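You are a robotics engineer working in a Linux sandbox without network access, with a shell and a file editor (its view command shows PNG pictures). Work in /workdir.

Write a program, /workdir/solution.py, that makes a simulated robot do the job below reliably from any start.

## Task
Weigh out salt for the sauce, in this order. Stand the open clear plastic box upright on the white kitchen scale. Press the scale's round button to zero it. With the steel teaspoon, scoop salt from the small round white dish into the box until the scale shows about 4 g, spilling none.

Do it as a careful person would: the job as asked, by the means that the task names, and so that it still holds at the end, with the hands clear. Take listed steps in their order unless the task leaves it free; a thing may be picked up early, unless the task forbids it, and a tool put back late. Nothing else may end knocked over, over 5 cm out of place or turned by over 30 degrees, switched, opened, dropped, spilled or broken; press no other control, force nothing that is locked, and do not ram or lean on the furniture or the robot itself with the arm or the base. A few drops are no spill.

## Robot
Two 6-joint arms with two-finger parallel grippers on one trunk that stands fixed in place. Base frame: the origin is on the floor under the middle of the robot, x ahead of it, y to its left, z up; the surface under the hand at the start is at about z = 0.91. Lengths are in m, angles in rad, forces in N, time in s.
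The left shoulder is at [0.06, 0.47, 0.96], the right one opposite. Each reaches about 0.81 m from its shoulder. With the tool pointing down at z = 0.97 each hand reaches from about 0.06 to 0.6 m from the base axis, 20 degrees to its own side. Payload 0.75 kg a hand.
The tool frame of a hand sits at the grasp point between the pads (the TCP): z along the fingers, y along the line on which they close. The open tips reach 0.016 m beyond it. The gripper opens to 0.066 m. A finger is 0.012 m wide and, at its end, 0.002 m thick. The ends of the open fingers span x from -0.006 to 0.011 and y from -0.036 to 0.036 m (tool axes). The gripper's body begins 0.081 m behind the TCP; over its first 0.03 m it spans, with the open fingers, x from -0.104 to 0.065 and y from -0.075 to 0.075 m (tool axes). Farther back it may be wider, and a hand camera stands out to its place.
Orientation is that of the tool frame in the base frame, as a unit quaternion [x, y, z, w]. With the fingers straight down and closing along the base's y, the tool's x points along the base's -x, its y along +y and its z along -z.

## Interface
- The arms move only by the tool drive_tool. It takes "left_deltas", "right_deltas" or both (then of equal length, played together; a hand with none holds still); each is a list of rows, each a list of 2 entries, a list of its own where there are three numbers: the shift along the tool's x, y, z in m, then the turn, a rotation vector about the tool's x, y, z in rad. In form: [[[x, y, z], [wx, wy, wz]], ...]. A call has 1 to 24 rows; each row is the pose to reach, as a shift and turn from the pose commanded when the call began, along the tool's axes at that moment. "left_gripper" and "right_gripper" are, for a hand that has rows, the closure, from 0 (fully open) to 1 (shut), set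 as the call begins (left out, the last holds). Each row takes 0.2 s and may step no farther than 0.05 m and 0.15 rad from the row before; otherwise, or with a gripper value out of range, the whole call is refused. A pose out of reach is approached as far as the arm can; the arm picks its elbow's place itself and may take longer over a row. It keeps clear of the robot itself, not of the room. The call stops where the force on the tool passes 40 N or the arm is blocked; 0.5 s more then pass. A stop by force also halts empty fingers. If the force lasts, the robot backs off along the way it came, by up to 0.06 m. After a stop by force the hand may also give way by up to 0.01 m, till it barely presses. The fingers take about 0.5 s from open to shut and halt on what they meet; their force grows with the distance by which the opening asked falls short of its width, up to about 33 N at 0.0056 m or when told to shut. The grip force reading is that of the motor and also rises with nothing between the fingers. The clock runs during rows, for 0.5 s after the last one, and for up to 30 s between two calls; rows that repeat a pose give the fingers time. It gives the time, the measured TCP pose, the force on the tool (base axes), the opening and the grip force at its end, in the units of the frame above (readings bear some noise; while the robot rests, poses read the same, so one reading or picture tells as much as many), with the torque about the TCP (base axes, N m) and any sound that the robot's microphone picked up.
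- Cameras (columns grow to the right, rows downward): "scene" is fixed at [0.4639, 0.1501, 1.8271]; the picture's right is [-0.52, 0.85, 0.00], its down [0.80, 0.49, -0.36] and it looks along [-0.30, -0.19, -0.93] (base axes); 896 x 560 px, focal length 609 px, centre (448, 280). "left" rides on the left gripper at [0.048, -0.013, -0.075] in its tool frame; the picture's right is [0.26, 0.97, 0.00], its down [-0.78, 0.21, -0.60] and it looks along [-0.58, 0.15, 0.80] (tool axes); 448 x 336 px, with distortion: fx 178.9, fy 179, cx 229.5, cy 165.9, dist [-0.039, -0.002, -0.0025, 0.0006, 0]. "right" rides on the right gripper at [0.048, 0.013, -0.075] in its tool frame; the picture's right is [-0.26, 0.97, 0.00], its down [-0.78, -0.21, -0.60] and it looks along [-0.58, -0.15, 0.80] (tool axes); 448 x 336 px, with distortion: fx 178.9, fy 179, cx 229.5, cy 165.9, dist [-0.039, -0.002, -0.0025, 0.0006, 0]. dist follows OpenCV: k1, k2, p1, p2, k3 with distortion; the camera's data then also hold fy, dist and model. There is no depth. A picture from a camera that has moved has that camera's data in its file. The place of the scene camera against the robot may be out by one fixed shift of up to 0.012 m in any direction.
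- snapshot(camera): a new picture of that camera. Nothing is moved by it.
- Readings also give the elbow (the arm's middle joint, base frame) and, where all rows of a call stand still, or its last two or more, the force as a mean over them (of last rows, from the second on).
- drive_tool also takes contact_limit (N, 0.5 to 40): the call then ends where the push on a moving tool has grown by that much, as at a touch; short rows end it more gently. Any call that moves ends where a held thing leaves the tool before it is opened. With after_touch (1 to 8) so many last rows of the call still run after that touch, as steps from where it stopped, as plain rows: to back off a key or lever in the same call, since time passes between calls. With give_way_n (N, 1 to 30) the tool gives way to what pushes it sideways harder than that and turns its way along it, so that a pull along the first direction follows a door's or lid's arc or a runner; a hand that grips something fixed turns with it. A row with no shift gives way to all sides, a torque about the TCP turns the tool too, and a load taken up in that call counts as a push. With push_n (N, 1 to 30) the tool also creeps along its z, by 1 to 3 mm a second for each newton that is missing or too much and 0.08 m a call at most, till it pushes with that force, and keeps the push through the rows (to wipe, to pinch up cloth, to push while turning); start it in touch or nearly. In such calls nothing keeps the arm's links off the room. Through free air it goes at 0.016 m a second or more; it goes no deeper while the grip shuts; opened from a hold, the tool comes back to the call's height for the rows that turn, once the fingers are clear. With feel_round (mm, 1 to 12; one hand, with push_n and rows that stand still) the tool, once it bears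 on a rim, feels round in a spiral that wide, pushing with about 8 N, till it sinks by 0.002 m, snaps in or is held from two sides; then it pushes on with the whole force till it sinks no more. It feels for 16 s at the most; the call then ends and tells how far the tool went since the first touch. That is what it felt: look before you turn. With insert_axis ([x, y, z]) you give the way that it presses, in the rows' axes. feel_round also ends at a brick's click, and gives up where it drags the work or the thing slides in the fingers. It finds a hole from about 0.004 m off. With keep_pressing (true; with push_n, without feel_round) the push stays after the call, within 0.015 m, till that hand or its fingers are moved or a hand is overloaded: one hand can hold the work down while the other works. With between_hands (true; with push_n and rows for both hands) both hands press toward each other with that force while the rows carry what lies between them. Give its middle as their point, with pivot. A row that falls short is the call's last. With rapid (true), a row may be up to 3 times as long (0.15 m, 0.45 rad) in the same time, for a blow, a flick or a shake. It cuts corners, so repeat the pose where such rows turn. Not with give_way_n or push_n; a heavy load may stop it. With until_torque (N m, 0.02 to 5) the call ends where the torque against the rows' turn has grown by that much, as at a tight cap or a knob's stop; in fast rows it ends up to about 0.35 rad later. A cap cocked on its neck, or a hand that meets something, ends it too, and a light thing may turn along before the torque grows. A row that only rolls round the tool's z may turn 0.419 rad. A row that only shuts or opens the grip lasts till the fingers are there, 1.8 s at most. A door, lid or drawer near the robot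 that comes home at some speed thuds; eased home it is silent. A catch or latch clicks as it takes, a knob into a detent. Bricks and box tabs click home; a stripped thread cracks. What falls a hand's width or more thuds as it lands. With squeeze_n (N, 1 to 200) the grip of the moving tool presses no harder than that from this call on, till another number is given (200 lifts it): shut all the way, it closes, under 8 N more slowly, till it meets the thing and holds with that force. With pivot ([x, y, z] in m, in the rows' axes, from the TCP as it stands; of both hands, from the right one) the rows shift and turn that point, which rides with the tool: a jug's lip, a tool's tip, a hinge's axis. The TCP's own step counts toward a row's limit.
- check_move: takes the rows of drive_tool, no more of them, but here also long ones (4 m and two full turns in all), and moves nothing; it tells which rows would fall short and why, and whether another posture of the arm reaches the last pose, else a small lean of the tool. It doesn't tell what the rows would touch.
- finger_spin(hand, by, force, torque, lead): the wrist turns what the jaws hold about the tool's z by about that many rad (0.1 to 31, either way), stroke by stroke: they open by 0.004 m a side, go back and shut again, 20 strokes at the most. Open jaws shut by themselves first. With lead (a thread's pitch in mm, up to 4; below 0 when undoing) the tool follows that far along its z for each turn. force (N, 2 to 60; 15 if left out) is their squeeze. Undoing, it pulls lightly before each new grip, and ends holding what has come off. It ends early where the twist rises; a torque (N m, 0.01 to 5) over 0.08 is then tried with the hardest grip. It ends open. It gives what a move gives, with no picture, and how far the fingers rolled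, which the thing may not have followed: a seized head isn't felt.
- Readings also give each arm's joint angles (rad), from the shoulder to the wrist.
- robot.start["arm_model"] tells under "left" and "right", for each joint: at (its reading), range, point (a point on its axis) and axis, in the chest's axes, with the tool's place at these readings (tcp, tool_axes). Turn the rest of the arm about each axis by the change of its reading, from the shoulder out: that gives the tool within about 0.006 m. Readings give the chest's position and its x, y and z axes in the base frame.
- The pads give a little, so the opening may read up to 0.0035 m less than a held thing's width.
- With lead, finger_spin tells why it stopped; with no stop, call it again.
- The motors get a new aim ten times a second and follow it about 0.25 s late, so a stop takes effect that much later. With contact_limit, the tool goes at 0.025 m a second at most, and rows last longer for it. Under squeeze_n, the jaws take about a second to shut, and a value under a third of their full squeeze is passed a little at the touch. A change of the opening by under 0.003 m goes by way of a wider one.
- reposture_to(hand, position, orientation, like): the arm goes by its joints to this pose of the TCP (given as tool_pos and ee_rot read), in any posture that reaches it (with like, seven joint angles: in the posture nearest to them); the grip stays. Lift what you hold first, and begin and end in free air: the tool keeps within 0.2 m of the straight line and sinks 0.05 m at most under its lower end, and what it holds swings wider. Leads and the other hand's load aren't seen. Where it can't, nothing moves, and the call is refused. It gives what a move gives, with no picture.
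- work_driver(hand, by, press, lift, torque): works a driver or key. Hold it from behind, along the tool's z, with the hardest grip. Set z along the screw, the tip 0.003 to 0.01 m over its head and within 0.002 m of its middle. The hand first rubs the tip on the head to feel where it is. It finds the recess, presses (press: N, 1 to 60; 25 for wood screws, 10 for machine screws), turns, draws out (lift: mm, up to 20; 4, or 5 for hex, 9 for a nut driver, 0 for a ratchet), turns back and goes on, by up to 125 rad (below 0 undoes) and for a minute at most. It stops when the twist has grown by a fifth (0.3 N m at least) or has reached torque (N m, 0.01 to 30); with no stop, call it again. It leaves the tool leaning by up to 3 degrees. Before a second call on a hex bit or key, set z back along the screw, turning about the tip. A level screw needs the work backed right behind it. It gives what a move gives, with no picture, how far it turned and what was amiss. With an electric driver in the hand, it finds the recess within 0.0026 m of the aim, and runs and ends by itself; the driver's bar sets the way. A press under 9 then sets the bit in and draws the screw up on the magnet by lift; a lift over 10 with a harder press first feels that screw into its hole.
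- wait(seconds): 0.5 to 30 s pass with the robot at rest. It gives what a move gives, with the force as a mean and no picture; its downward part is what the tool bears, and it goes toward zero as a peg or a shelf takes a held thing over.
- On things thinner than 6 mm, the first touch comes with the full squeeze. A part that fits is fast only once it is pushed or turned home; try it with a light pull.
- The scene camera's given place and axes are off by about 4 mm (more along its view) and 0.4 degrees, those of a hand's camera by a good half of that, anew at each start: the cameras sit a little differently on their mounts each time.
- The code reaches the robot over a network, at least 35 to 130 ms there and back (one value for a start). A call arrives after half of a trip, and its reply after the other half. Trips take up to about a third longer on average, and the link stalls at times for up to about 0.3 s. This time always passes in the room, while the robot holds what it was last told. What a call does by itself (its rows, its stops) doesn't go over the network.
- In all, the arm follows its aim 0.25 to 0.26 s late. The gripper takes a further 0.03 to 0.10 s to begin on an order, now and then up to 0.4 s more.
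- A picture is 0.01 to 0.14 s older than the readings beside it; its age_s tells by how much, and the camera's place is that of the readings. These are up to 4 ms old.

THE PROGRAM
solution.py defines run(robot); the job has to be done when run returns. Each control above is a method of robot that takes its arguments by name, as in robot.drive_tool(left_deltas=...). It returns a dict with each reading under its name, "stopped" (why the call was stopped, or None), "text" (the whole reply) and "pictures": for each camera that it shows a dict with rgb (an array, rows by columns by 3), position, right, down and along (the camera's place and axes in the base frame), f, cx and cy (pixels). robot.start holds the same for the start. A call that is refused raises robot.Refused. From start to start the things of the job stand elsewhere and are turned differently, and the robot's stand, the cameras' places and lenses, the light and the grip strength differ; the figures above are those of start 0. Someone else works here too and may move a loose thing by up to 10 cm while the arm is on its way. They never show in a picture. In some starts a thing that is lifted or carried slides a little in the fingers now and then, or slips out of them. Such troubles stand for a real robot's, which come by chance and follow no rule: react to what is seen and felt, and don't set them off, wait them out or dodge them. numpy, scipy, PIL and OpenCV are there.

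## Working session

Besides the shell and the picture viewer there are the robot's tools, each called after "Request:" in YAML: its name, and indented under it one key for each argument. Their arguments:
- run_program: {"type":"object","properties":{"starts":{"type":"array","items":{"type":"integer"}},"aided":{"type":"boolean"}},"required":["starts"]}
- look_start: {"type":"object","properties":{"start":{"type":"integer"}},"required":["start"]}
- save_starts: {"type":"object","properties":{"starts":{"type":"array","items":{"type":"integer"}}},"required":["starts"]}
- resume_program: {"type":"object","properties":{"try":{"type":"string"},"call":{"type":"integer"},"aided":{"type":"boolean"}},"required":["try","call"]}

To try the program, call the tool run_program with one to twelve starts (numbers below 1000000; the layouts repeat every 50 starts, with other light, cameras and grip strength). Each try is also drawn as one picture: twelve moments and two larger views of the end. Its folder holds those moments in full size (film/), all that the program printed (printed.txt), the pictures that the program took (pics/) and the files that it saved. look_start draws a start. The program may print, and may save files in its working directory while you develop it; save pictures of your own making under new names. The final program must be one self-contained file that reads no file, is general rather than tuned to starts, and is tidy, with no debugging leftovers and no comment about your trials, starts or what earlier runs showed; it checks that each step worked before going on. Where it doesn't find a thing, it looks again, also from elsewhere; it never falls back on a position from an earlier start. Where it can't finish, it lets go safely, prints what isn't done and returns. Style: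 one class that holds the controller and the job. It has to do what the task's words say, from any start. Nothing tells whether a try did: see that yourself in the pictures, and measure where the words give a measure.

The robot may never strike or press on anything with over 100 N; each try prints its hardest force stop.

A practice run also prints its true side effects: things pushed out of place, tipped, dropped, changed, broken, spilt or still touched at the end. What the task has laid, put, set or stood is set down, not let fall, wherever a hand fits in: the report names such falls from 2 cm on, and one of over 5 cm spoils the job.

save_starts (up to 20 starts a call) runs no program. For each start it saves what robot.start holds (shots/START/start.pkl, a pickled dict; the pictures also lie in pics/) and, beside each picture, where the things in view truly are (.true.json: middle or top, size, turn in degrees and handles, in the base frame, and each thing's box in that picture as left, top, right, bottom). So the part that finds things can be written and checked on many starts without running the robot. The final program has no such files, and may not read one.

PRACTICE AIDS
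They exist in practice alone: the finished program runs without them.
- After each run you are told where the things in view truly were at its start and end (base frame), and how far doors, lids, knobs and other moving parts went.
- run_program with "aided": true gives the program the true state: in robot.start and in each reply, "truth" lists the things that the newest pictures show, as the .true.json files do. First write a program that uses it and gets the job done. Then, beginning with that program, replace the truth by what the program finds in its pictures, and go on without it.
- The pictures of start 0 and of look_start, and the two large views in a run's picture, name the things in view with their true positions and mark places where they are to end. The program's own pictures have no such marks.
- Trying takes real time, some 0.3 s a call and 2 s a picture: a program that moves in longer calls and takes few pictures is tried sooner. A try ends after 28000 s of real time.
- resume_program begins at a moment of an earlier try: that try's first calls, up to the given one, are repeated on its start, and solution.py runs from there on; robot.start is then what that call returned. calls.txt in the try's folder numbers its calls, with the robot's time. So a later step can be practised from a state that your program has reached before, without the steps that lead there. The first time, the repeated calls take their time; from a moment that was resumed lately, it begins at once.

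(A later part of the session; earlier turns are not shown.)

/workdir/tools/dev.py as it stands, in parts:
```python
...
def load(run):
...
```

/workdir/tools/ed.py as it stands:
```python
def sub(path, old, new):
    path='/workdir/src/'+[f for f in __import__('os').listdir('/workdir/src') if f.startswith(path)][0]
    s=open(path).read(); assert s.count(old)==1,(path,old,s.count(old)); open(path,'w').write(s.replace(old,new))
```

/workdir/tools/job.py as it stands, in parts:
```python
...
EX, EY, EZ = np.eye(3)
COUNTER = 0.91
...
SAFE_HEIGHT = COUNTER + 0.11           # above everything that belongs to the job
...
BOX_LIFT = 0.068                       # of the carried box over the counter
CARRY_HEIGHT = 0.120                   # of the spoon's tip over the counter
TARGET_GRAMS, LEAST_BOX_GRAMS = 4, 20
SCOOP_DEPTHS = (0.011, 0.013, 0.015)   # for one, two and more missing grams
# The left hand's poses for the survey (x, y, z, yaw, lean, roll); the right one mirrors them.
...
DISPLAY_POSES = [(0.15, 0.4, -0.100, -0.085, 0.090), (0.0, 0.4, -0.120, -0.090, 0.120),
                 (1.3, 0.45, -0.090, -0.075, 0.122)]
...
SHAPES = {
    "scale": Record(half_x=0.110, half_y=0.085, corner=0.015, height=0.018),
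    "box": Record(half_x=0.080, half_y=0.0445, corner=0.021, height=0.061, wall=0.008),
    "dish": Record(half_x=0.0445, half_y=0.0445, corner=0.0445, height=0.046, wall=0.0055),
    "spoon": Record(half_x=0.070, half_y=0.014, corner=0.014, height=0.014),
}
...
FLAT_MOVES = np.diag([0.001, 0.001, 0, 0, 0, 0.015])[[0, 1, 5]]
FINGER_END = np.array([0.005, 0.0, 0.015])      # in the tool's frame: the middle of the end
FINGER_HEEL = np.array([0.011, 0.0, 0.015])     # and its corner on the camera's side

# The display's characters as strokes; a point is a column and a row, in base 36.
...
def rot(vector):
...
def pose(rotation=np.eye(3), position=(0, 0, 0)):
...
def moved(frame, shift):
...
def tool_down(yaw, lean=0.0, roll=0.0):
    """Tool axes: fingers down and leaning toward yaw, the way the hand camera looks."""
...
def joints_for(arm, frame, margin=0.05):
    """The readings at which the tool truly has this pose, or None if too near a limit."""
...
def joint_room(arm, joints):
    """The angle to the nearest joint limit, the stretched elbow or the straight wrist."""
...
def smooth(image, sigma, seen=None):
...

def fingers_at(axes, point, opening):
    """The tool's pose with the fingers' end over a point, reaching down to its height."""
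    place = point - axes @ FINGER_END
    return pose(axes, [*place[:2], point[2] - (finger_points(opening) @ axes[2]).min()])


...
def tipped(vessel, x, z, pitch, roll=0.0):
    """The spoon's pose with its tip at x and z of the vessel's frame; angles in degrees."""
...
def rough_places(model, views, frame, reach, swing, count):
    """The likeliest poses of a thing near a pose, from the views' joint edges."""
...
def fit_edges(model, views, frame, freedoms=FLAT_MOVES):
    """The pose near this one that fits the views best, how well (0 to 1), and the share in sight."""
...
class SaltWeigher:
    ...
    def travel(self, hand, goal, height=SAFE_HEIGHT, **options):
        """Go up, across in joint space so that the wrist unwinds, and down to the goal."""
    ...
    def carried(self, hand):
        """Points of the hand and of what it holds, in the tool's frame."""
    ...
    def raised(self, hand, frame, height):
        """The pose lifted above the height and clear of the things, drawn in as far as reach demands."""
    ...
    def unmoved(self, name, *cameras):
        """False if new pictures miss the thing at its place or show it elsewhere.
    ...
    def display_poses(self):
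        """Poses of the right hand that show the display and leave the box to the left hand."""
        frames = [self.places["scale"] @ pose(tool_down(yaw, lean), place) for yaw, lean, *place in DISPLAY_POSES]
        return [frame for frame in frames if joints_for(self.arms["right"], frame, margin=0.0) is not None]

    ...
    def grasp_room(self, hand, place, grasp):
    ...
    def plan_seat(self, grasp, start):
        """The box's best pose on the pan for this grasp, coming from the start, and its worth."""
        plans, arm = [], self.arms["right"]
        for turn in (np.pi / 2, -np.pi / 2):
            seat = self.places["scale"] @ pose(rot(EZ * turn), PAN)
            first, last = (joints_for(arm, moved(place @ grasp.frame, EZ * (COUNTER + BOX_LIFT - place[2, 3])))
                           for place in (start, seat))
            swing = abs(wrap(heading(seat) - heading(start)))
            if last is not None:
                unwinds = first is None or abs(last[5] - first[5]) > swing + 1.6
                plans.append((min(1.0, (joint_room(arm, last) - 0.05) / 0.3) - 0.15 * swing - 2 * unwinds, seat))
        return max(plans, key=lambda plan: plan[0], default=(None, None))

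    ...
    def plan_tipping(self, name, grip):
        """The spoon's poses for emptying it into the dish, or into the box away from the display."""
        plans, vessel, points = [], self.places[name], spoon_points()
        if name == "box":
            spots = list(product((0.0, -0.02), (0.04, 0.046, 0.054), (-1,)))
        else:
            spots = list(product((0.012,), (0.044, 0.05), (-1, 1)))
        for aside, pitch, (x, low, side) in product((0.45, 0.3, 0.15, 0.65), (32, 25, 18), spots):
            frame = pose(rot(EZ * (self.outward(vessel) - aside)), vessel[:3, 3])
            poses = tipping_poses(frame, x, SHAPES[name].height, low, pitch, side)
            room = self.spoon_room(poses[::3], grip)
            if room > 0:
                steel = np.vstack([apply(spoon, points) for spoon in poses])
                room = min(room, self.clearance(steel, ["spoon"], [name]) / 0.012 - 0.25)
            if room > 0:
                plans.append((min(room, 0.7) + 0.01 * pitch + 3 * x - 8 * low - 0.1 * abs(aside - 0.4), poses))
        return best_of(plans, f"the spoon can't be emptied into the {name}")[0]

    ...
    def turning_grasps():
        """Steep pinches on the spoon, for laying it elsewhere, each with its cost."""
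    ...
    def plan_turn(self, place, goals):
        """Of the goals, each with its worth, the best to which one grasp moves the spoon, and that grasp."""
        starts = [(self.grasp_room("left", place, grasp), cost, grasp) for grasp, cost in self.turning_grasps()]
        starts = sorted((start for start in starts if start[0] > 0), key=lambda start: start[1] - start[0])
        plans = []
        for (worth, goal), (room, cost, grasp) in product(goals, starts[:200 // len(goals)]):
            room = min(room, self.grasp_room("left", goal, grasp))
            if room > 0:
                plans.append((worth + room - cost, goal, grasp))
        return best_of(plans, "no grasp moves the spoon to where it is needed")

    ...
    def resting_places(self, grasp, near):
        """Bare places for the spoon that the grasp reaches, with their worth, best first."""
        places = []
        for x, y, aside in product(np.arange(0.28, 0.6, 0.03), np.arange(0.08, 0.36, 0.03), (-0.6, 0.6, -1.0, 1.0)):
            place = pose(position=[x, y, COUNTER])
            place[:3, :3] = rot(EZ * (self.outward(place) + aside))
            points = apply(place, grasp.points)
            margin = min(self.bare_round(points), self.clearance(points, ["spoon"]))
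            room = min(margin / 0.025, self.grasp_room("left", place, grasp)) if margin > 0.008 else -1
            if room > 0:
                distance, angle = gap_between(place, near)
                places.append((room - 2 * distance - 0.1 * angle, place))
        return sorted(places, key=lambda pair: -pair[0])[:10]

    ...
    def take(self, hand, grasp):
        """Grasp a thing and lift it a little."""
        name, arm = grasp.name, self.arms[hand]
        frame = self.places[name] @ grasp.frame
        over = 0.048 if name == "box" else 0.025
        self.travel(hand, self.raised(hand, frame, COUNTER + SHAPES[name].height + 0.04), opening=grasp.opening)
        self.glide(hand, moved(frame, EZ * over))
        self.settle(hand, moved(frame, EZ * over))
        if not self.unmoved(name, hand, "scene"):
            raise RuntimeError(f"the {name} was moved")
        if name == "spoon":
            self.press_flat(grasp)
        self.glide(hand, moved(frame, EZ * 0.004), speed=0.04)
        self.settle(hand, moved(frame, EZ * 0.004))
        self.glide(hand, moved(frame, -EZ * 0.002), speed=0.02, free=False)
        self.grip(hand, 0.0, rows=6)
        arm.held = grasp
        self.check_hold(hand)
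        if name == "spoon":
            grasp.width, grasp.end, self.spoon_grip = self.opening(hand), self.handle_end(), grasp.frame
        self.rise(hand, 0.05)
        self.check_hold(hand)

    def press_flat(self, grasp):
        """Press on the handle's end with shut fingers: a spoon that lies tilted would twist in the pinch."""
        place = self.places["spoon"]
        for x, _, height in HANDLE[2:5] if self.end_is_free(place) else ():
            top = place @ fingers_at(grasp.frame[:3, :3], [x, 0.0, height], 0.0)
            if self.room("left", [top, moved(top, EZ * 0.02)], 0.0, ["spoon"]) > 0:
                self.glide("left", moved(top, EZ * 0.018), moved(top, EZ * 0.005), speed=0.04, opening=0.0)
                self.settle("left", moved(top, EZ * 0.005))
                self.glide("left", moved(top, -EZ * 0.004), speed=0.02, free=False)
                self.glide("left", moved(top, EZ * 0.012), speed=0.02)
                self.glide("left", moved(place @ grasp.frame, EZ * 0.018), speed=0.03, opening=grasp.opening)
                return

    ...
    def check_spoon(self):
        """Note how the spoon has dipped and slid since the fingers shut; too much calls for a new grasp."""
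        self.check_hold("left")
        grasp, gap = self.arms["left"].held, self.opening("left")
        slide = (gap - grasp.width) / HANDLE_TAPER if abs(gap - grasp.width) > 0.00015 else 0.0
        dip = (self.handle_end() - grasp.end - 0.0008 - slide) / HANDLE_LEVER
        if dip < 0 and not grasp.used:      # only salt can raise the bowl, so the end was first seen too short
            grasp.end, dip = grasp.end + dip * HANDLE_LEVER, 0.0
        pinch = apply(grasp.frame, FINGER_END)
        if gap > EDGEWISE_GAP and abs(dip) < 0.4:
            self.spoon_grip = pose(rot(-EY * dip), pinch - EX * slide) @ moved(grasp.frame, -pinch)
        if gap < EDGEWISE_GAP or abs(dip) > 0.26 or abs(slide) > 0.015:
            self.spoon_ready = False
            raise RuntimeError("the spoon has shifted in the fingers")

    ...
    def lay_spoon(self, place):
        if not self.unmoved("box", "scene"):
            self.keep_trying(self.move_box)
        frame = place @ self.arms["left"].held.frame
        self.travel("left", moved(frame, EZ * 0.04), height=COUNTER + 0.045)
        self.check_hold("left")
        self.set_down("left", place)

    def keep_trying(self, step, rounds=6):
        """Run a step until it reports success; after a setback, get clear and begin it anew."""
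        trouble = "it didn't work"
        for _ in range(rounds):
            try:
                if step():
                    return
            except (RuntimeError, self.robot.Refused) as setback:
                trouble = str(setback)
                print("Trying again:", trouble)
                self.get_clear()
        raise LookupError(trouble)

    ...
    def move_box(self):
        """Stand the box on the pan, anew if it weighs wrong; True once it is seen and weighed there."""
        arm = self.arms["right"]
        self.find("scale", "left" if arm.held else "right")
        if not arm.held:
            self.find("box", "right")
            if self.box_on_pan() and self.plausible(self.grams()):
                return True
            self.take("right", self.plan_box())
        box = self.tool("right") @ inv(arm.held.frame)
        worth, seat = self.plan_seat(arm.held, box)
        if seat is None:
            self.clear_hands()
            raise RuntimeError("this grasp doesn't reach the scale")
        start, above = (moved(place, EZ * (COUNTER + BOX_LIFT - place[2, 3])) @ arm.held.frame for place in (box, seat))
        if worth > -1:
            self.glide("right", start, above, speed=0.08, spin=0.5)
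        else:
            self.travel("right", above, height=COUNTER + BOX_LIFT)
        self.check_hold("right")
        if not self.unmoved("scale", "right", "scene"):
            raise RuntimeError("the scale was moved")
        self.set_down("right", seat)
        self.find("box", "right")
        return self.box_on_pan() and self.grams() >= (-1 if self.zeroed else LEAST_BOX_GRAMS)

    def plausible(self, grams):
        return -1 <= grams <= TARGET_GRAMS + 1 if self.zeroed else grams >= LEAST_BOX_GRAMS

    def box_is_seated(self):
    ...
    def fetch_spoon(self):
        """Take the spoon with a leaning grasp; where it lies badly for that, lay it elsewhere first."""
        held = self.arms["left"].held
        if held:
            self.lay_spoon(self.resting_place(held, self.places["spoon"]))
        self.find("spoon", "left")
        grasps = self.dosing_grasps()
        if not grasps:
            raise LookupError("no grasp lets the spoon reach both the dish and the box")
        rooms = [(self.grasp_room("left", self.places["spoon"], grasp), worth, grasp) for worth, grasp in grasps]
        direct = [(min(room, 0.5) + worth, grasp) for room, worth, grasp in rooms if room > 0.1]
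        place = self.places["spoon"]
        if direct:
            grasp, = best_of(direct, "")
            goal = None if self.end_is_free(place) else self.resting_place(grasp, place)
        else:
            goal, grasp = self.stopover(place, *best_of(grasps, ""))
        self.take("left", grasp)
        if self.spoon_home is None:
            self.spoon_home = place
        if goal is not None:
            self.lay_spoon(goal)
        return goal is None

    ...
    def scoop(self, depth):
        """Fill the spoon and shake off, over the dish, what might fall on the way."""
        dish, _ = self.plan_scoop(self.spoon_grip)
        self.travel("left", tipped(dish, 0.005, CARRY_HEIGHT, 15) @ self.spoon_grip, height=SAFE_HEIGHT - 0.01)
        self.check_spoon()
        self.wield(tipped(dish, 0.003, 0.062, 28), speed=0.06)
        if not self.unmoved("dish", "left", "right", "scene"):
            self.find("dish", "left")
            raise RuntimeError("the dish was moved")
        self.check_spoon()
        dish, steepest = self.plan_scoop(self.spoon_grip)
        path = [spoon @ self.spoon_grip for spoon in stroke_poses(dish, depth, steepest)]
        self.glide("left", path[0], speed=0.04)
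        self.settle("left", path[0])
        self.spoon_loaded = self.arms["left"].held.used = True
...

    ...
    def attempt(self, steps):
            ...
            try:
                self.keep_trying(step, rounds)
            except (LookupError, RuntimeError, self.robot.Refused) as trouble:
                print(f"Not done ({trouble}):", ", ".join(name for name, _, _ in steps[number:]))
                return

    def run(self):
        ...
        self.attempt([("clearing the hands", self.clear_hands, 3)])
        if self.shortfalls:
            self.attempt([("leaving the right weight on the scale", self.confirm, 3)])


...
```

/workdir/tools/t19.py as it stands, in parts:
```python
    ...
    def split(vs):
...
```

```bash
cd /workdir; grep -h -i "Trying again" runs/0*/printed.txt | sed -E 's/in row [0-9]+//; s/at [0-9]+ N.*//; s/; the commanded.*//' | sort | uniq -c | sort -rn; ls runs | wc -l; cat > tmp/t2.py <<'E'
import sys,glob,re; sys.path.insert(0,'/workdir/tools')
from dev import *
for run in sorted(glob.glob('runs/023_*')+glob.glob('runs/020_*')):
    d=pickle.load(open(run+'/log.pkl','rb')); log=d['log']; L={n:(name,r) for n,name,k,r in log}; del d
    def tt(n,name):
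        for t in L[n][1].get('truth') or []:
            if t['name']==name: return t
    out=[]
    for n,name,k,r in log:
        if name=='drive_tool' and 0.001<r['right_finger_gap']<0.012 and tt(n,'food box') and n<110:
            t=tt(n,'food box'); out.append('%.0f(%d)'%((t['foot_top_z'][0]-COUNTER)*1000,t['tilt']))
    notes=[l.split() for l in open(run+'/notes.txt')]
    marks=[(int(l[0]),l[2]) for l in notes if len(l)>2 and l[0].isdigit() and l[2] in('pour','add_salt','return_spoon','put_salt_back')]
    out.append(' | rim')
    for (n,m),(n2,m2) in zip(marks,marks[1:]):
        if m=='pour' and m2=='add_salt' and '023' in run:
            ds=[k for k in range(n+1,n2+1) if L[k][0]=='drive_tool']
            first=[k for k in ds if L[k+1][0]=='snapshot'][0]
            out.append('/'.join('%.0f'%((tt(k,'teaspoon')['foot_top_z'][0]-0.989)*1000) for k in (first,ds[-1])))
    print(run[5:],' '.join(out))
E
python3 tmp/t2.py
```

```text
     27 Trying again: no grasp moves the spoon to where it is needed
     17 Trying again: the spoon was moved
     12 Trying again: the left arm was stopped: stopped  (left hand): the force on the tool passed its limit 
     11 Trying again: the left arm was stopped: stopped  (left hand): the held thing left the tool
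     11 Trying again: the box was moved
     10 Trying again: the spoon has shifted in the fingers
      6 Trying again: the spoon isn't between the fingers
      2 Trying again: the spoon can't be emptied into the box
      1 Trying again: the spoon doesn't reach into the dish
      1 Trying again: the scale was moved
84
020_start104 0(1) 44(2) 65(2) 32(2) 20(2)  | rim
020_start111 0(1) 42(2) 64(2) 28(2) 29(2) 29(2) 28(2) 18(2)  | rim
020_start121 0(1) 39(3) 61(3) 23(3) 27(2) 31(2) 18(2)  | rim
020_start127 0(0) 42(1) 63(2) 28(2) 23(2) 23(2) 25(2) 18(2)  | rim
020_start155 0(1) 44(3) 67(2) 35(2) 28(2) 30(2) 18(2)  | rim
020_start164 0(1) 38(5) 60(4) 29(4) 17(3)  | rim
020_start172 0(1) 45(2) 65(2) 30(2) 18(2)  | rim
020_start182 0(1) 46(2) 69(2) 36(2) 34(2) 18(1)  | rim
020_start209 0(1) 42(2) 65(1) 35(1) 30(2) 30(2) 30(2) 18(1)  | rim
020_start215 0(1) 46(1) 65(2) 30(2) 29(2) 28(2) 33(2) 18(1)  | rim
020_start224 0(1) 45(2) 74(1) 39(1) 28(1) 20(1)  | rim
020_start233 0(1) 46(2) 66(2) 30(2) 30(2) 30(2) 31(2) 21(2) 18(2)  | rim
023_start111 0(1) 42(2) 64(2) 35(2) 32(2) 18(1)  | rim 13/16 19/22 13/15
023_start172 0(1) 43(2) 66(2) 31(2) 18(2)  | rim 22/21 24/28 27/27 25/23
023_start250 0(0) 46(2) 63(2) 32(2) 19(2) 18(2)  | rim 27/34 26/33 25/33 22/31
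023_start251 0(1) 44(2) 61(3) 25(3) 25(3) 25(3) 25(3) 18(2) 18(1)  | rim 22/26 21/26 16/16
023_start256 0(1) 42(3) 62(4) 24(6) 24(6) 25(6) 26(6) 16(6) 17(6)  | rim 21/21 29/36 27/34
023_start259 0(1) 41(2) 63(2) 30(2) 18(1)  | rim 27/26 28/29
023_start264 0(1) 47(2) 58(2) 26(2) 27(2) 27(2) 31(2) 18(2)  | rim 27/36 26/36 25/36 25/34
023_start267 0(1) 47(1) 62(2) 25(2) 27(2) 29(2) 28(2) 18(2)  | rim 23/31 27/32 28/29
023_start268 0(1) 47(2) 62(2) 30(2) 18(1)  | rim 29/33 29/33 28/33
023_start280 0(1) 45(2) 62(3) 27(2) 27(2) 28(2) 28(2) 18(2)  | rim 17/25 23/23
023_start282 0(1) 45(2) 64(2) 35(2) 30(2) 18(1)  | rim 28/34 27/33 25/31 23/30 20/31 21/22
023_start284 0(1) 45(1) 64(2) 32(2) 18(1)  | rim 18/33 24/26 29/21
```

View /workdir/runs/023_start111/film.png

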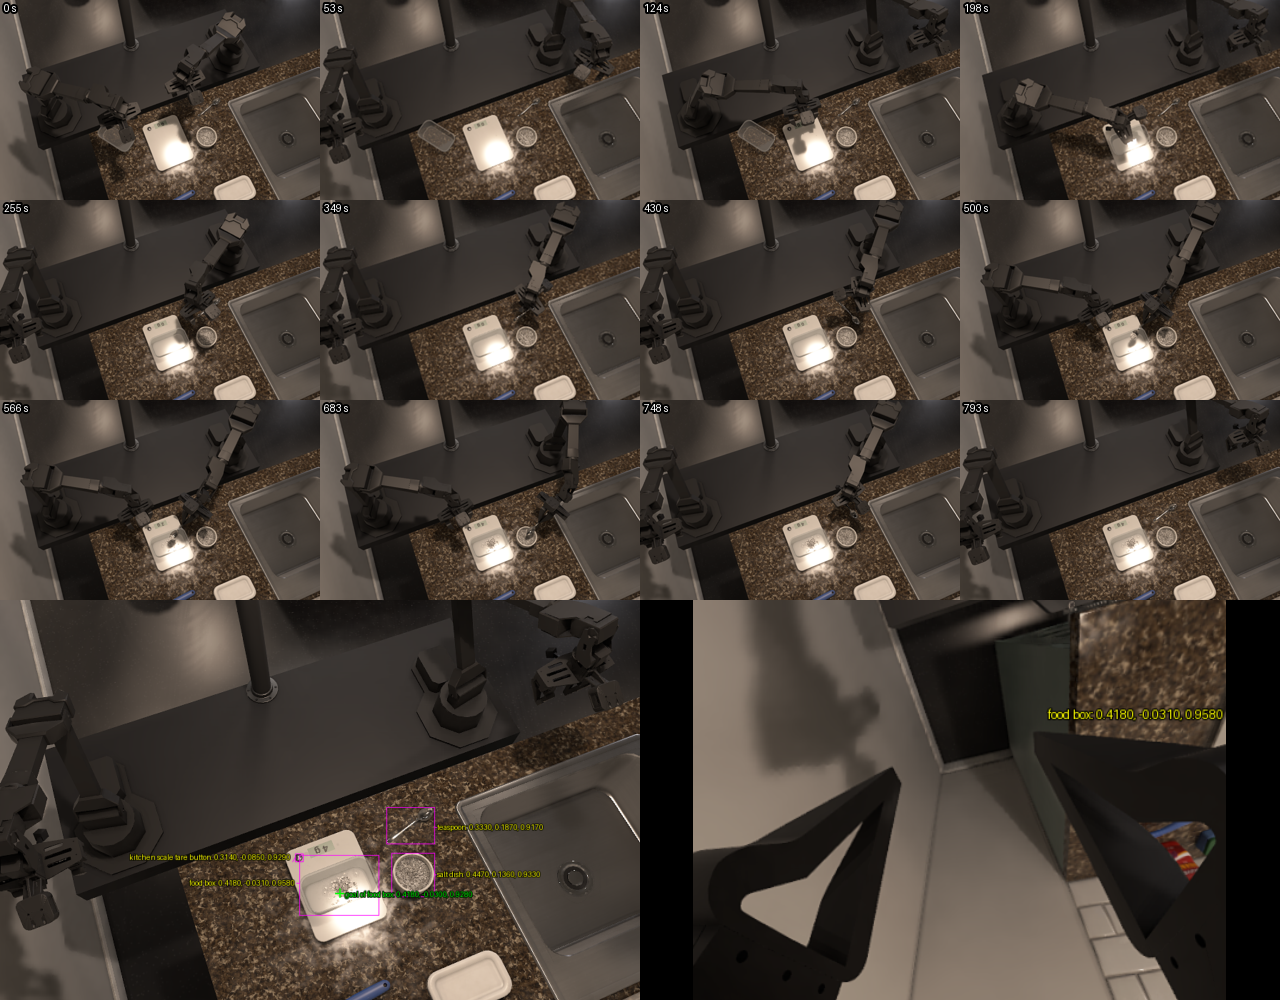

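```bash
cd /workdir; cat tools/build.sh; cat src/p2_cam.py src/p4_find.py
```

```text
#!/bin/bash
cd /workdir; cat src/p*.py > tools/job.py
# ----------------------------------------------------------------- cameras

def make_view(picture):
    axes = nearest_rotation(np.c_[picture["right"], picture["down"], picture["along"]])
    lens = np.array([[picture["f"], 0, picture["cx"] - 0.5],
                     [0, picture.get("fy", picture["f"]), picture["cy"] - 0.5], [0, 0, 1.0]])
    given = pose(axes, picture["position"])
    rgb = np.asarray(picture["rgb"], np.float32)
    return Record(rgb=rgb, given=given, frame=given, lens=lens, free=np.ones(rgb.shape[:2], np.float32),
                  dist=np.array(picture.get("dist", np.zeros(5)), float))


def project(view, points, frame=None):
    """Pixels of base-frame points; what is behind or far beside the lens falls outside."""
    frame = view.frame if frame is None else frame
    local = (np.asarray(points) - frame[:3, 3]) @ frame[:3, :3]
    depth = np.maximum(local[..., 2], 1e-4)
    x, y = local[..., 0] / depth, local[..., 1] / depth
    outside = (x * x + y * y > 4.5) | (depth < 0.005)
    r2 = np.minimum(x * x + y * y, 4.5)
    k1, k2, p1, p2, k3 = view.dist
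    radial = 1 + r2 * (k1 + r2 * (k2 + r2 * k3))
    bent = np.stack([x * radial + 2 * p1 * x * y + p2 * (r2 + 2 * x * x),
                     y * radial + 2 * p2 * x * y + p1 * (r2 + 2 * y * y)], -1)
    return np.where(outside[..., None], -1e3, bent * view.lens[[0, 1], [0, 1]] + view.lens[:2, 2])


def lens_rays(view, pixels):
    flat = cv2.undistortPointsIter(np.asarray(pixels, float).reshape(-1, 1, 2), view.lens, view.dist,
                                   None, None, (cv2.TERM_CRITERIA_COUNT, 20, 0)).reshape(-1, 2)
    return np.c_[flat, np.ones(len(flat))]


def on_plane(frame, rays, height):
    rays = rays @ frame[:3, :3].T
    return frame[:3, 3] + rays * ((height - frame[2, 3]) / rays[:, 2:])


def grid(frame, half_x, half_y, step):
    """Points that cover the frame's x-y plane, rows along its x."""
    x, y = (step * np.arange(-round(half / step), round(half / step) + 1) for half in (half_x, half_y))
    return apply(frame, np.stack(np.broadcast_arrays(x[:, None], y[None, :], 0.0), -1))


def sample(view, points, image=None):
    """The picture's values at base-frame points, and whether each is in free sight."""
    pixels = project(view, points).astype(np.float32)
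    flat = pixels.reshape(-1, pixels.shape[-2], 2)
    image = view.rgb if image is None else image
    values = cv2.remap(image, flat, None, cv2.INTER_LINEAR, borderMode=cv2.BORDER_REPLICATE)
    seen = cv2.remap(view.free, flat, None, cv2.INTER_LINEAR) > 0.99
    return values.reshape(pixels.shape[:-1] + image.shape[2:]), seen.reshape(pixels.shape[:-1])


def smooth(image, sigma, seen=None):
    if seen is None:
        return cv2.GaussianBlur(image, (0, 0), sigma)
    weight = seen.astype(np.float32)
    return smooth(image * weight, sigma) / (smooth(weight, sigma) + 1e-4)


def speckle(rgb, seen):
    """The fine texture, freed of light and shade, and its strength."""
    grey = np.log(rgb.mean(2) + 8)
    fine = smooth(grey, 1.0, seen) - smooth(grey, 4.0, seen)
    strength = np.sqrt(smooth(fine * fine, 7.0, seen))
    return (fine / (strength + 0.03) * seen).astype(np.float32), strength * seen


def match_counter(view, scene, search):
    """Pixels of a hand picture and the counter's points that the scene picture has for them."""
    step, half = 0.00125, 12
    height = view.frame[2, 3] - COUNTER
    span = min(2.0 * height + 0.03, 0.36)
    border = span + search * step
    points = grid(pose(position=[*view.frame[:2, 3], COUNTER]), border, border, step)
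    rgb, seen = sample(view, points)
    seen &= norm(points[..., :2] - view.frame[:2, 3], axis=-1) < span
    near, strength = speckle(rgb, seen)
    far, _ = speckle(*sample(scene, points))
    whole = cv2.erode(seen.astype(np.uint8), np.ones((2 * half + 1,) * 2)) > 0
    reach = half + search
    pairs = []
    for i in range(reach, len(points) - reach, half):
        for j in range(reach, len(points) - reach, half):
            if not whole[i, j] or strength[i, j] < 0.03:
                continue
            score = cv2.matchTemplate(far[i - reach:i + reach + 1, j - reach:j + reach + 1],
                                      near[i - half:i + half + 1, j - half:j + half + 1],
                                      cv2.TM_CCOEFF_NORMED)
            a, b = np.unravel_index(score.argmax(), score.shape)
            if score[a, b] > 0.5 and 0 < a < 2 * search and 0 < b < 2 * search:
                shift = [a - search + summit(score[a - 1:a + 2, b]),
                         b - search + summit(score[a, b - 1:b + 2]), 0]
                pairs.append([points[i, j], points[i, j] + step * np.array(shift)])
    if len(pairs) < 15:
        return None
    pairs = np.array(pairs)
    _, agree = cv2.findHomography(pairs[:, 0, :2] / step, pairs[:, 1, :2] / step, cv2.RANSAC,
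                                  2.0 if search > 10 else 0.9, maxIters=4000)
    pairs = pairs[agree.ravel() > 0]
    return (project(view, pairs[:, 0]), pairs[:, 1]) if len(pairs) >= 15 else None


def summit(three):
    """Where a parabola through three samples peaks, from the middle one."""
    return 0.5 * (three[0] - three[2]) / (three[0] - 2 * three[1] + three[2] - 1e-9)


def fit_camera(view, pixels, points, spread):
    """The camera's pose that fits the matches, held near its present one."""
    def misfit(six):
        errors = project(view, points, view.frame @ small_pose(six * spread)) - pixels
        return np.r_[errors.ravel() / 0.5, six]
    return view.frame @ small_pose(least_squares(misfit, np.zeros(6), loss="soft_l1").x * spread)


# ---------------------------------------------------------- finding things

def rounded_outline(half_x, half_y, corner, height, spacing=0.007):
    """Evenly spaced points round a rounded rectangle, counterclockwise."""
    turn = np.linspace(0, 2 * np.pi, 65)[:-1] + np.pi / 64
    ring = np.c_[np.cos(turn), np.sin(turn)]
    ring = ring * corner + np.sign(ring) * [half_x - corner, half_y - corner]
    return resampled(np.c_[ring, np.full(len(ring), height)], spacing)


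def resampled(loop, spacing):
    loop = np.vstack([loop, loop[:1]])
    along = np.r_[0, np.cumsum(norm(np.diff(loop, axis=0), axis=1))]
    stops = np.linspace(0, along[-1], int(along[-1] / spacing), endpoint=False)
    return np.transpose([np.interp(stops, along, column) for column in loop.T])


def edge_model(loops, cue, contrast, height, turn, least):
    """Edge points with normals toward the lighter side, which lies left of each loop."""
    tangents = np.vstack([np.roll(loop, -1, 0) - np.roll(loop, 1, 0) for loop in loops])
    return Record(points=np.vstack(loops), normals=unit(np.cross(EZ, tangents)), cue=cue,
                  contrast=contrast, height=height, turn=turn, least=least)


def make_models():
    """How each thing shows: its edges, in which mix of brightness and paleness, and how surely."""
    def rim(name, inset=0.0):
        shape = SHAPES[name]
        return rounded_outline(shape.half_x - inset, shape.half_y - inset, shape.corner - inset, shape.height)

    button = rounded_outline(0.009, 0.009, 0.009, 0.0, 0.003)[::-1] + BUTTON
    display = rounded_outline(0.012, 0.030, 0.001, 0.0)[::-1] + DISPLAY
    return {
        "scale": edge_model([rim("scale"), button, display], (1.0, 0.0), 0.25, 0.018, 2 * np.pi, 0.55),
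        "box": edge_model([rim("box"), rim("box", 0.005)[::-2]], (0.6, 1.0), 0.08, 0.061, np.pi, 0.62),
        "seated box": edge_model([rim("box")], (0.6, 1.0), 0.08, 0.061, np.pi, 0.62),
        "dish": edge_model([rim("dish"), rim("dish", 0.005)[::-1]], (1.0, 0.0), 0.2, 0.046, 0.0, 0.55),
        "spoon": edge_model([spoon_outline(16, 36)[::-1]], (0.0, 1.0), 0.07, 0.007, 2 * np.pi, 0.62),
    }


def paleness(view):
    """How much bluer than the brown counter each pixel is."""
    blue = smooth(np.log((view.rgb[..., 2] + 8) / (view.rgb[..., 0] + 8)), 0.6)
    return blue - np.percentile(smooth(blue, 3.0)[view.free > 0], 15)


def cue_view(model, view, scale):
    """The view as a mix of brightness and of being grey, with blue things left out.

    In front of the white scale, clear plastic shows only by a faint blue, which is boosted,
    and not at all where the scale glares.
    """
    pale = paleness(view)
    free = view.free * (cv2.dilate(smooth(pale, 1.5), np.ones((7, 7))) < 0.85)
    image = model.cue[0] * smooth(np.log(view.rgb.mean(2) + 8), 0.6) + model.cue[1] * np.minimum(pale, 1.0 - pale)
    if scale is not None:
        rays = lens_rays(view, np.indices(pale.shape)[::-1, ::4, ::4].reshape(2, -1).T + 1.5)
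        behind = apply(inv(scale), on_plane(view.frame, rays, COUNTER + PAN[2]))
        side = outline_distance(behind, SHAPES["scale"]).reshape(pale[::4, ::4].shape)
        side = cv2.resize(side, pale.shape[::-1])
        glare = cv2.dilate(smooth(view.rgb.max(2), 1.5), np.ones((5, 5))) > 243
        image, free = np.where(side < 0, 10 * pale, image), free * (np.abs(side) > 0.004) * ~glare
    return Record(**{**vars(view), "image": image, "free": free})


def trust(view, points):
    """How much a view counts at each point: by its detail there, and not where hidden or glaring."""
    rays = points - view.frame[:3, 3]
    detail = view.lens[0, 0] ** 2 * np.abs(rays[..., 2]) / norm(rays, axis=-1) ** 3 * 1e-6
    rgb, seen = sample(view, points)
    return np.float32(np.minimum(detail, 1.5) * seen * np.clip((252 - rgb.max(-1)) / 30, 0.05, 1))


def rough_places(model, views, frame, reach, swing, count):
    """The likeliest poses of a thing near a pose, from the views' joint edges."""
    step, margin = 0.002, int(norm(model.points[:, :2], axis=1).max() / 0.002) + 2
    points = grid(moved(frame, EZ * model.height), *(np.broadcast_to(reach, 2) + margin * step), step)
    slopes, total = 0, 0.02
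    for view in views:
        weight = cv2.erode(trust(view, points), np.ones((5, 5)))
        values = smooth(sample(view, points, view.image)[0], 0.7)
        slopes, total = slopes + np.array(np.gradient(values)) * weight, total + weight
    edges = [np.float32(np.tanh(2 * (np.cos(way) * slopes[0] + np.sin(way) * slopes[1]) / total / model.contrast))
             for way in np.arange(32) * np.pi / 16]
    rows, columns = np.array(points.shape[:2]) - 2 * margin
    best, yaws = np.full((rows, columns), -np.inf), np.zeros((rows, columns))
    turns = int(min(swing, model.turn / 2) / 0.06)
    for yaw in np.arange(-turns, turns + 1) * 0.06:
        score = np.zeros((rows, columns), np.float32)
        shifts = np.round(model.points @ rot(EZ * yaw).T / step).astype(int) + margin
        facing = np.round((np.arctan2(model.normals[:, 1], model.normals[:, 0]) + yaw) * 16 / np.pi)
        for (i, j, _), way in zip(shifts, facing.astype(int) % 32):
            score += edges[way][i:i + rows, j:j + columns]
        yaws[score > best] = yaw
        best = np.maximum(best, score)
    places = []
    for _ in range(count):
        i, j = np.unravel_index(best.argmax(), best.shape)
        places.append(pose(frame[:3, :3] @ rot(EZ * yaws[i, j]), points[i + margin, j + margin] - EZ * model.height))
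        best[max(i - 5, 0):i + 6, max(j - 5, 0):j + 6] = -np.inf
    return places


def fit_edges(model, views, frame, freedoms=FLAT_MOVES):
    """The pose near this one that fits the views best, how well (0 to 1), and the share in sight."""
    probes = model.points + np.multiply.outer([0.0007, 0.0018, -0.0007, -0.0018], model.normals)
    for size in (2.0, 0.6):
        weights = np.array([trust(view, apply(frame, probes)).min(0) for view in views])
        total = weights.sum(0)
        if np.mean(total > 0) < 0.1:
            return Record(frame=frame, score=0.0, seen=0.0)

        def misfit(shifts):
            points = apply(frame @ small_pose(shifts @ freedoms), probes)
            steps = sum(weight * ([0.5, 0.5, -0.5, -0.5] @ sample(view, points, view.image)[0])
                        for view, weight in zip(views, weights) if weight.any())
            return -np.tanh(steps[total > 0] / total[total > 0] / model.contrast).mean()

        simplex = size * np.vstack([np.zeros(len(freedoms)), np.eye(len(freedoms))])
        fit = minimize(misfit, simplex[0], method="Nelder-Mead",
                       options=dict(initial_simplex=simplex, xatol=0.1, fatol=0.002))
        frame = frame @ small_pose(fit.x @ freedoms)
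    return Record(frame=frame, score=-fit.fun, seen=np.mean(total > 0))


def ranked_fits(model, views, frame, reach, swing, count, scale=None):
    """Fits near a pose, best first; the lead of each tells by how much it passes as the thing."""
    views = [cue_view(model, view, scale) for view in views]
    fits = [fit_edges(model, views, place) for place in rough_places(model, views, frame, reach, swing, count)]
    for fit in fits:
        fit.lead = fit.score * min(1.0, fit.seen / 0.6) - model.least
    return sorted(fits, key=lambda fit: -fit.lead)


def bare_counter(views):
    """For each cell of the work area, how far the counter's own colour reaches round it."""
    points = grid(WORK_MIDDLE, *WORK_REACH, MAP_STEP)
    votes = 0
    for view in views:
        brown = np.abs(smooth(sample(view, points, paleness(view))[0], 1.5)) < 0.12
        votes = votes + trust(view, points) * (brown - 0.3)
    bare = cv2.medianBlur(np.uint8(votes > 0), 13)
    return cv2.distanceTransform(bare, cv2.DIST_L2, 3) * MAP_STEP


def glyph_picture(strokes):
    """A character of the display, at two pixels to the millimetre."""
    picture = np.zeros((46 * 4, 26 * 4), np.uint8)
    for stroke in strokes.split("/"):
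        points = np.array([[int(digit, 36) for digit in point] for point in stroke.split()])
        cv2.polylines(picture, [np.int32(8 * points + 20)], False, 255, 21)
    return smooth(cv2.resize(picture, (26, 46), interpolation=cv2.INTER_AREA).astype(np.float32), 1.3)


def read_grams(view, scale):
    """The number on the scale's display, or None where it can't be made out."""
    rgb, seen = sample(view, grid(scale @ pose(rot(EZ * np.pi), DISPLAY), 0.018, 0.045, 0.0005))
    grey = smooth(rgb.mean(2), 0.7)
    ink = 1 - grey / (cv2.morphologyEx(grey, cv2.MORPH_CLOSE, np.ones((13, 13))) + 1)
    scores = {key: cv2.matchTemplate(ink, glyph_picture(strokes), cv2.TM_CCOEFF_NORMED)
              for key, strokes in GLYPHS.items()}
    units = scores.pop("g")[:, 80:]
    row, column = np.unravel_index(units.argmax(), units.shape)
    if units.max() < 0.75:
        return None
    text, rows = "", slice(max(row - 2, 0), row + 3)
    for left in np.arange(column + 80 - 36.5, 2, -23.6).astype(int):
        cell = np.s_[row + 2:row + 34, left + 3:left + 23]
        if not seen[cell].all():
            return None
        if text and np.percentile(ink[cell], 95) < 0.5 * np.percentile(ink, 98):
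            break
        ranks = sorted((score[rows, left - 2:left + 4].max(), key) for key, score in scores.items())
        if 1 - ranks[-1][0] > min(0.25, 0.75 * (1 - ranks[-2][0])):
            return None
        text = ranks[-1][1] + text
    return int(text) if text.removeprefix("-").isdigit() else None
```

```bash
cd /workdir; wc tools/job.py; awk '{ if (length($0)>110) print FILENAME": "FNR": "length($0) }' src/*.py; python3 -m pyflakes tools/job.py 2>&1 | head; python3 - <<'E'
import ast,re
s=open('/workdir/tools/job.py').read(); t=ast.parse(s)
names=[n.name for n in ast.walk(t) if isinstance(n,ast.FunctionDef)]+[x.id for n in t.body if isinstance(n,ast.Assign) for g in n.targets for x in ast.walk(g) if isinstance(x,ast.Name)]
print([n for n in names if len(re.findall(r'\b'+n+r'\b',s))<2])
E
```

```text
 1542  8840 75719 tools/job.py
src/p4_find.py: 56: 114
src/p4_find.py: 84: 114
src/p4_find.py: 100: 117
src/p4_find.py: 130: 111
src/p5_ctl.py: 338: 114
src/p6_plan.py: 57: 111
src/p6_plan.py: 62: 113
src/p6_plan.py: 104: 111
src/p6_plan.py: 135: 112
src/p6_plan.py: 156: 116
src/p7_job.py: 9: 112
src/p7_job.py: 66: 111
src/p7_job.py: 141: 120
src/p7_job.py: 195: 113
src/p7_job.py: 223: 111
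python3.13: No module named pyflakes
['__init__', 'FINGER_HEEL']
```

```bash
cd /workdir; cat > tmp/e.py <<'E'
import sys; sys.path.insert(0,'/workdir/tools')
from ed import sub
sub('p0','''FINGER_END = np.array([0.005, 0.0, 0.015])      # in the tool's frame: the middle of the end
FINGER_HEEL = np.array([0.011, 0.0, 0.015])     # and its corner on the camera's side
''','''FINGER_END = np.array([0.005, 0.0, 0.015])      # the middle of the fingers' end, in the tool's frame
''')
sub('p0','(0.011, 0.013, 0.015)','(0.012, 0.013, 0.015)')
sub('p4','''    image = model.cue[0] * smooth(np.log(view.rgb.mean(2) + 8), 0.6) + model.cue[1] * np.minimum(pale, 1.0 - pale)
''','''    bright = smooth(np.log(view.rgb.mean(2) + 8), 0.6)
    image = model.cue[0] * bright + model.cue[1] * np.minimum(pale, 1.0 - pale)
''')
sub('p4','''    edges = [np.float32(np.tanh(2 * (np.cos(way) * slopes[0] + np.sin(way) * slopes[1]) / total / model.contrast))
             for way in np.arange(32) * np.pi / 16]
''','''    slopes = 2 * slopes / total / model.contrast
    edges = [np.float32(np.tanh(np.cos(way) * slopes[0] + np.sin(way) * slopes[1]))
             for way in np.arange(32) * np.pi / 16]
''')
sub('p4','''        places.append(pose(frame[:3, :3] @ rot(EZ * yaws[i, j]), points[i + margin, j + margin] - EZ * model.height))
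''','''        foot = points[i + margin, j + margin] - EZ * model.height
        places.append(pose(frame[:3, :3] @ rot(EZ * yaws[i, j]), foot))
''')
sub('p4','''    fits = [fit_edges(model, views, place) for place in rough_places(model, views, frame, reach, swing, count)]
''','''    places = rough_places(model, views, frame, reach, swing, count)
    fits = [fit_edges(model, views, place) for place in places]
''')
sub('p5','''        frames = [self.places["scale"] @ pose(tool_down(yaw, lean), place) for yaw, lean, *place in DISPLAY_POSES]
''','''        scale = self.places["scale"]
        frames = [scale @ pose(tool_down(yaw, lean), place) for yaw, lean, *place in DISPLAY_POSES]
''')
sub('p6','''            first, last = (joints_for(arm, moved(place @ grasp.frame, EZ * (COUNTER + BOX_LIFT - place[2, 3])))
                           for place in (start, seat))
''','''            first, last = (joints_for(arm, lifted_box(place) @ grasp.frame) for place in (start, seat))
''')
sub('p6','''                plans.append((min(1.0, (joint_room(arm, last) - 0.05) / 0.3) - 0.15 * swing - 2 * unwinds, seat))
''','''                room = min(1.0, (joint_room(arm, last) - 0.05) / 0.3)
                plans.append((room - 0.15 * swing - 2 * unwinds, seat))
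''')
sub('p3','''def fingers_at(''','''def lifted_box(place):
    """The box's pose over a place, at the height at which it is carried."""
    return moved(place, EZ * (COUNTER + BOX_LIFT - place[2, 3]))


def fingers_at(''')
sub('p6','''                plans.append((min(room, 0.7) + 0.01 * pitch + 3 * x - 8 * low - 0.1 * abs(aside - 0.4), poses))
''','''                worth = min(room, 0.7) + 0.01 * pitch + 3 * x - 8 * low - 0.1 * abs(aside - 0.4)
                plans.append((worth, poses))
''')
sub('p6','''        starts = [(self.grasp_room("left", place, grasp), cost, grasp) for grasp, cost in self.turning_grasps()]
''','''        starts = [(self.grasp_room("left", place, grasp), cost, grasp)
                  for grasp, cost in self.turning_grasps()]
''')
sub('p6','''        for x, y, aside in product(np.arange(0.28, 0.6, 0.03), np.arange(0.08, 0.36, 0.03), (-0.6, 0.6, -1.0, 1.0)):
''','''        for x, y, aside in product(np.arange(0.28, 0.6, 0.03), np.arange(0.08, 0.36, 0.03),
                                   (-0.6, 0.6, -1.0, 1.0)):
''')
sub('p7','''        self.travel(hand, self.raised(hand, frame, COUNTER + SHAPES[name].height + 0.04), opening=grasp.opening)
''','''        approach = self.raised(hand, frame, COUNTER + SHAPES[name].height + 0.04)
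        self.travel(hand, approach, opening=grasp.opening)
''')
sub('p7','''        if name == "spoon":
            self.press_flat(grasp)
''','''        if name == "spoon":
            if self.spoon_home is None:
                self.spoon_home = self.places[name]
            self.press_flat(grasp)
''')
sub('p7','''        if self.spoon_home is None:
            self.spoon_home = place
        if goal''','''        if goal''')
sub('p7','''        if dip < 0 and not grasp.used:      # only salt can raise the bowl, so the end was first seen too short
''','''        if dip < 0 and not grasp.used:      # only salt can raise the bowl: the first look fell short
''')
sub('p7','''        start, above = (moved(place, EZ * (COUNTER + BOX_LIFT - place[2, 3])) @ arm.held.frame for place in (box, seat))
''','''        start, above = (lifted_box(place) @ arm.held.frame for place in (box, seat))
''')
sub('p7','''        rooms = [(self.grasp_room("left", self.places["spoon"], grasp), worth, grasp) for worth, grasp in grasps]
        direct = [(min(room, 0.5) + worth, grasp) for room, worth, grasp in rooms if room > 0.1]
        place = self.places["spoon"]
''','''        place = self.places["spoon"]
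        rooms = [(self.grasp_room("left", place, grasp), worth, grasp) for worth, grasp in grasps]
        direct = [(min(room, 0.5) + worth, grasp) for room, worth, grasp in rooms if room > 0.1]
''')
sub('p7','''        self.travel("left", tipped(dish, 0.005, CARRY_HEIGHT, 15) @ self.spoon_grip, height=SAFE_HEIGHT - 0.01)
''','''        above = tipped(dish, 0.005, CARRY_HEIGHT, 15)
        self.travel("left", above @ self.spoon_grip, height=SAFE_HEIGHT - 0.01)
''')
sub('p7','''        if not self.unmoved("box", "scene"):
            self.keep_trying(self.move_box)
''','''        """Carry the held spoon low to a place and set it down, unless the box has strayed."""
        if not self.unmoved("box", "scene"):
            self.keep_trying(self.move_box)
            raise RuntimeError("the box was moved")
''')
sub('p7','''            except (LookupError, RuntimeError, self.robot.Refused) as trouble:
''','''            except Exception as trouble:    # whatever it is, the hands are still to be cleared
''')
sub('p7','''        if self.shortfalls:
''','''        if self.zeroed:
''')
sub('p7','''        """Run a step until it reports success; after a setback, get clear and begin it anew."""
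''','''        """Run a step until it reports success.

        A RuntimeError is a setback, after which the step begins anew; a LookupError gives it up.
        """
''')
sub('p7','''    def plausible(self, grams):
''','''    def plausible(self, grams):
        """Whether the box may weigh this now; after being brushed, it can weigh wrong till stood anew."""
''')
E
python3 tmp/e.py; tools/build.sh; awk '{ if (length($0)>110) print FILENAME": "FNR": "length($0) }' src/*.py; grep -n "^def \|^class \|^# ---\|^[A-Z_, ]* = " tools/job.py | wc -l; awk 'prev2!="" || prev1!="" { if ($0 ~ /^(def|class|# ----)/ && prev1 !~ /^# ---/ && prev2 !~ /^# ---/) print FNR": "$0 } {prev2=prev1; prev1=$0}' tools/job.py; (timeout 400 python3 tools/kin.py 5 x | cut -c1-300 | awk 'NF>3' > tmp/k2.txt &); timeout 400 python3 tools/dry.py 3 2>&1 | tail -5
```

```text
110
The scale shows 4 g.
```

```bash
cd /workdir; sleep 200; cat tmp/k2.txt; pgrep -f kin.py; cat solution.py
```

```text
16939
16944
import sys; sys.path.insert(0,'/workdir/tools')
from dev import *
def run(robot):
    j=Job(robot)
    try: j.run()
    finally: j.save()
```

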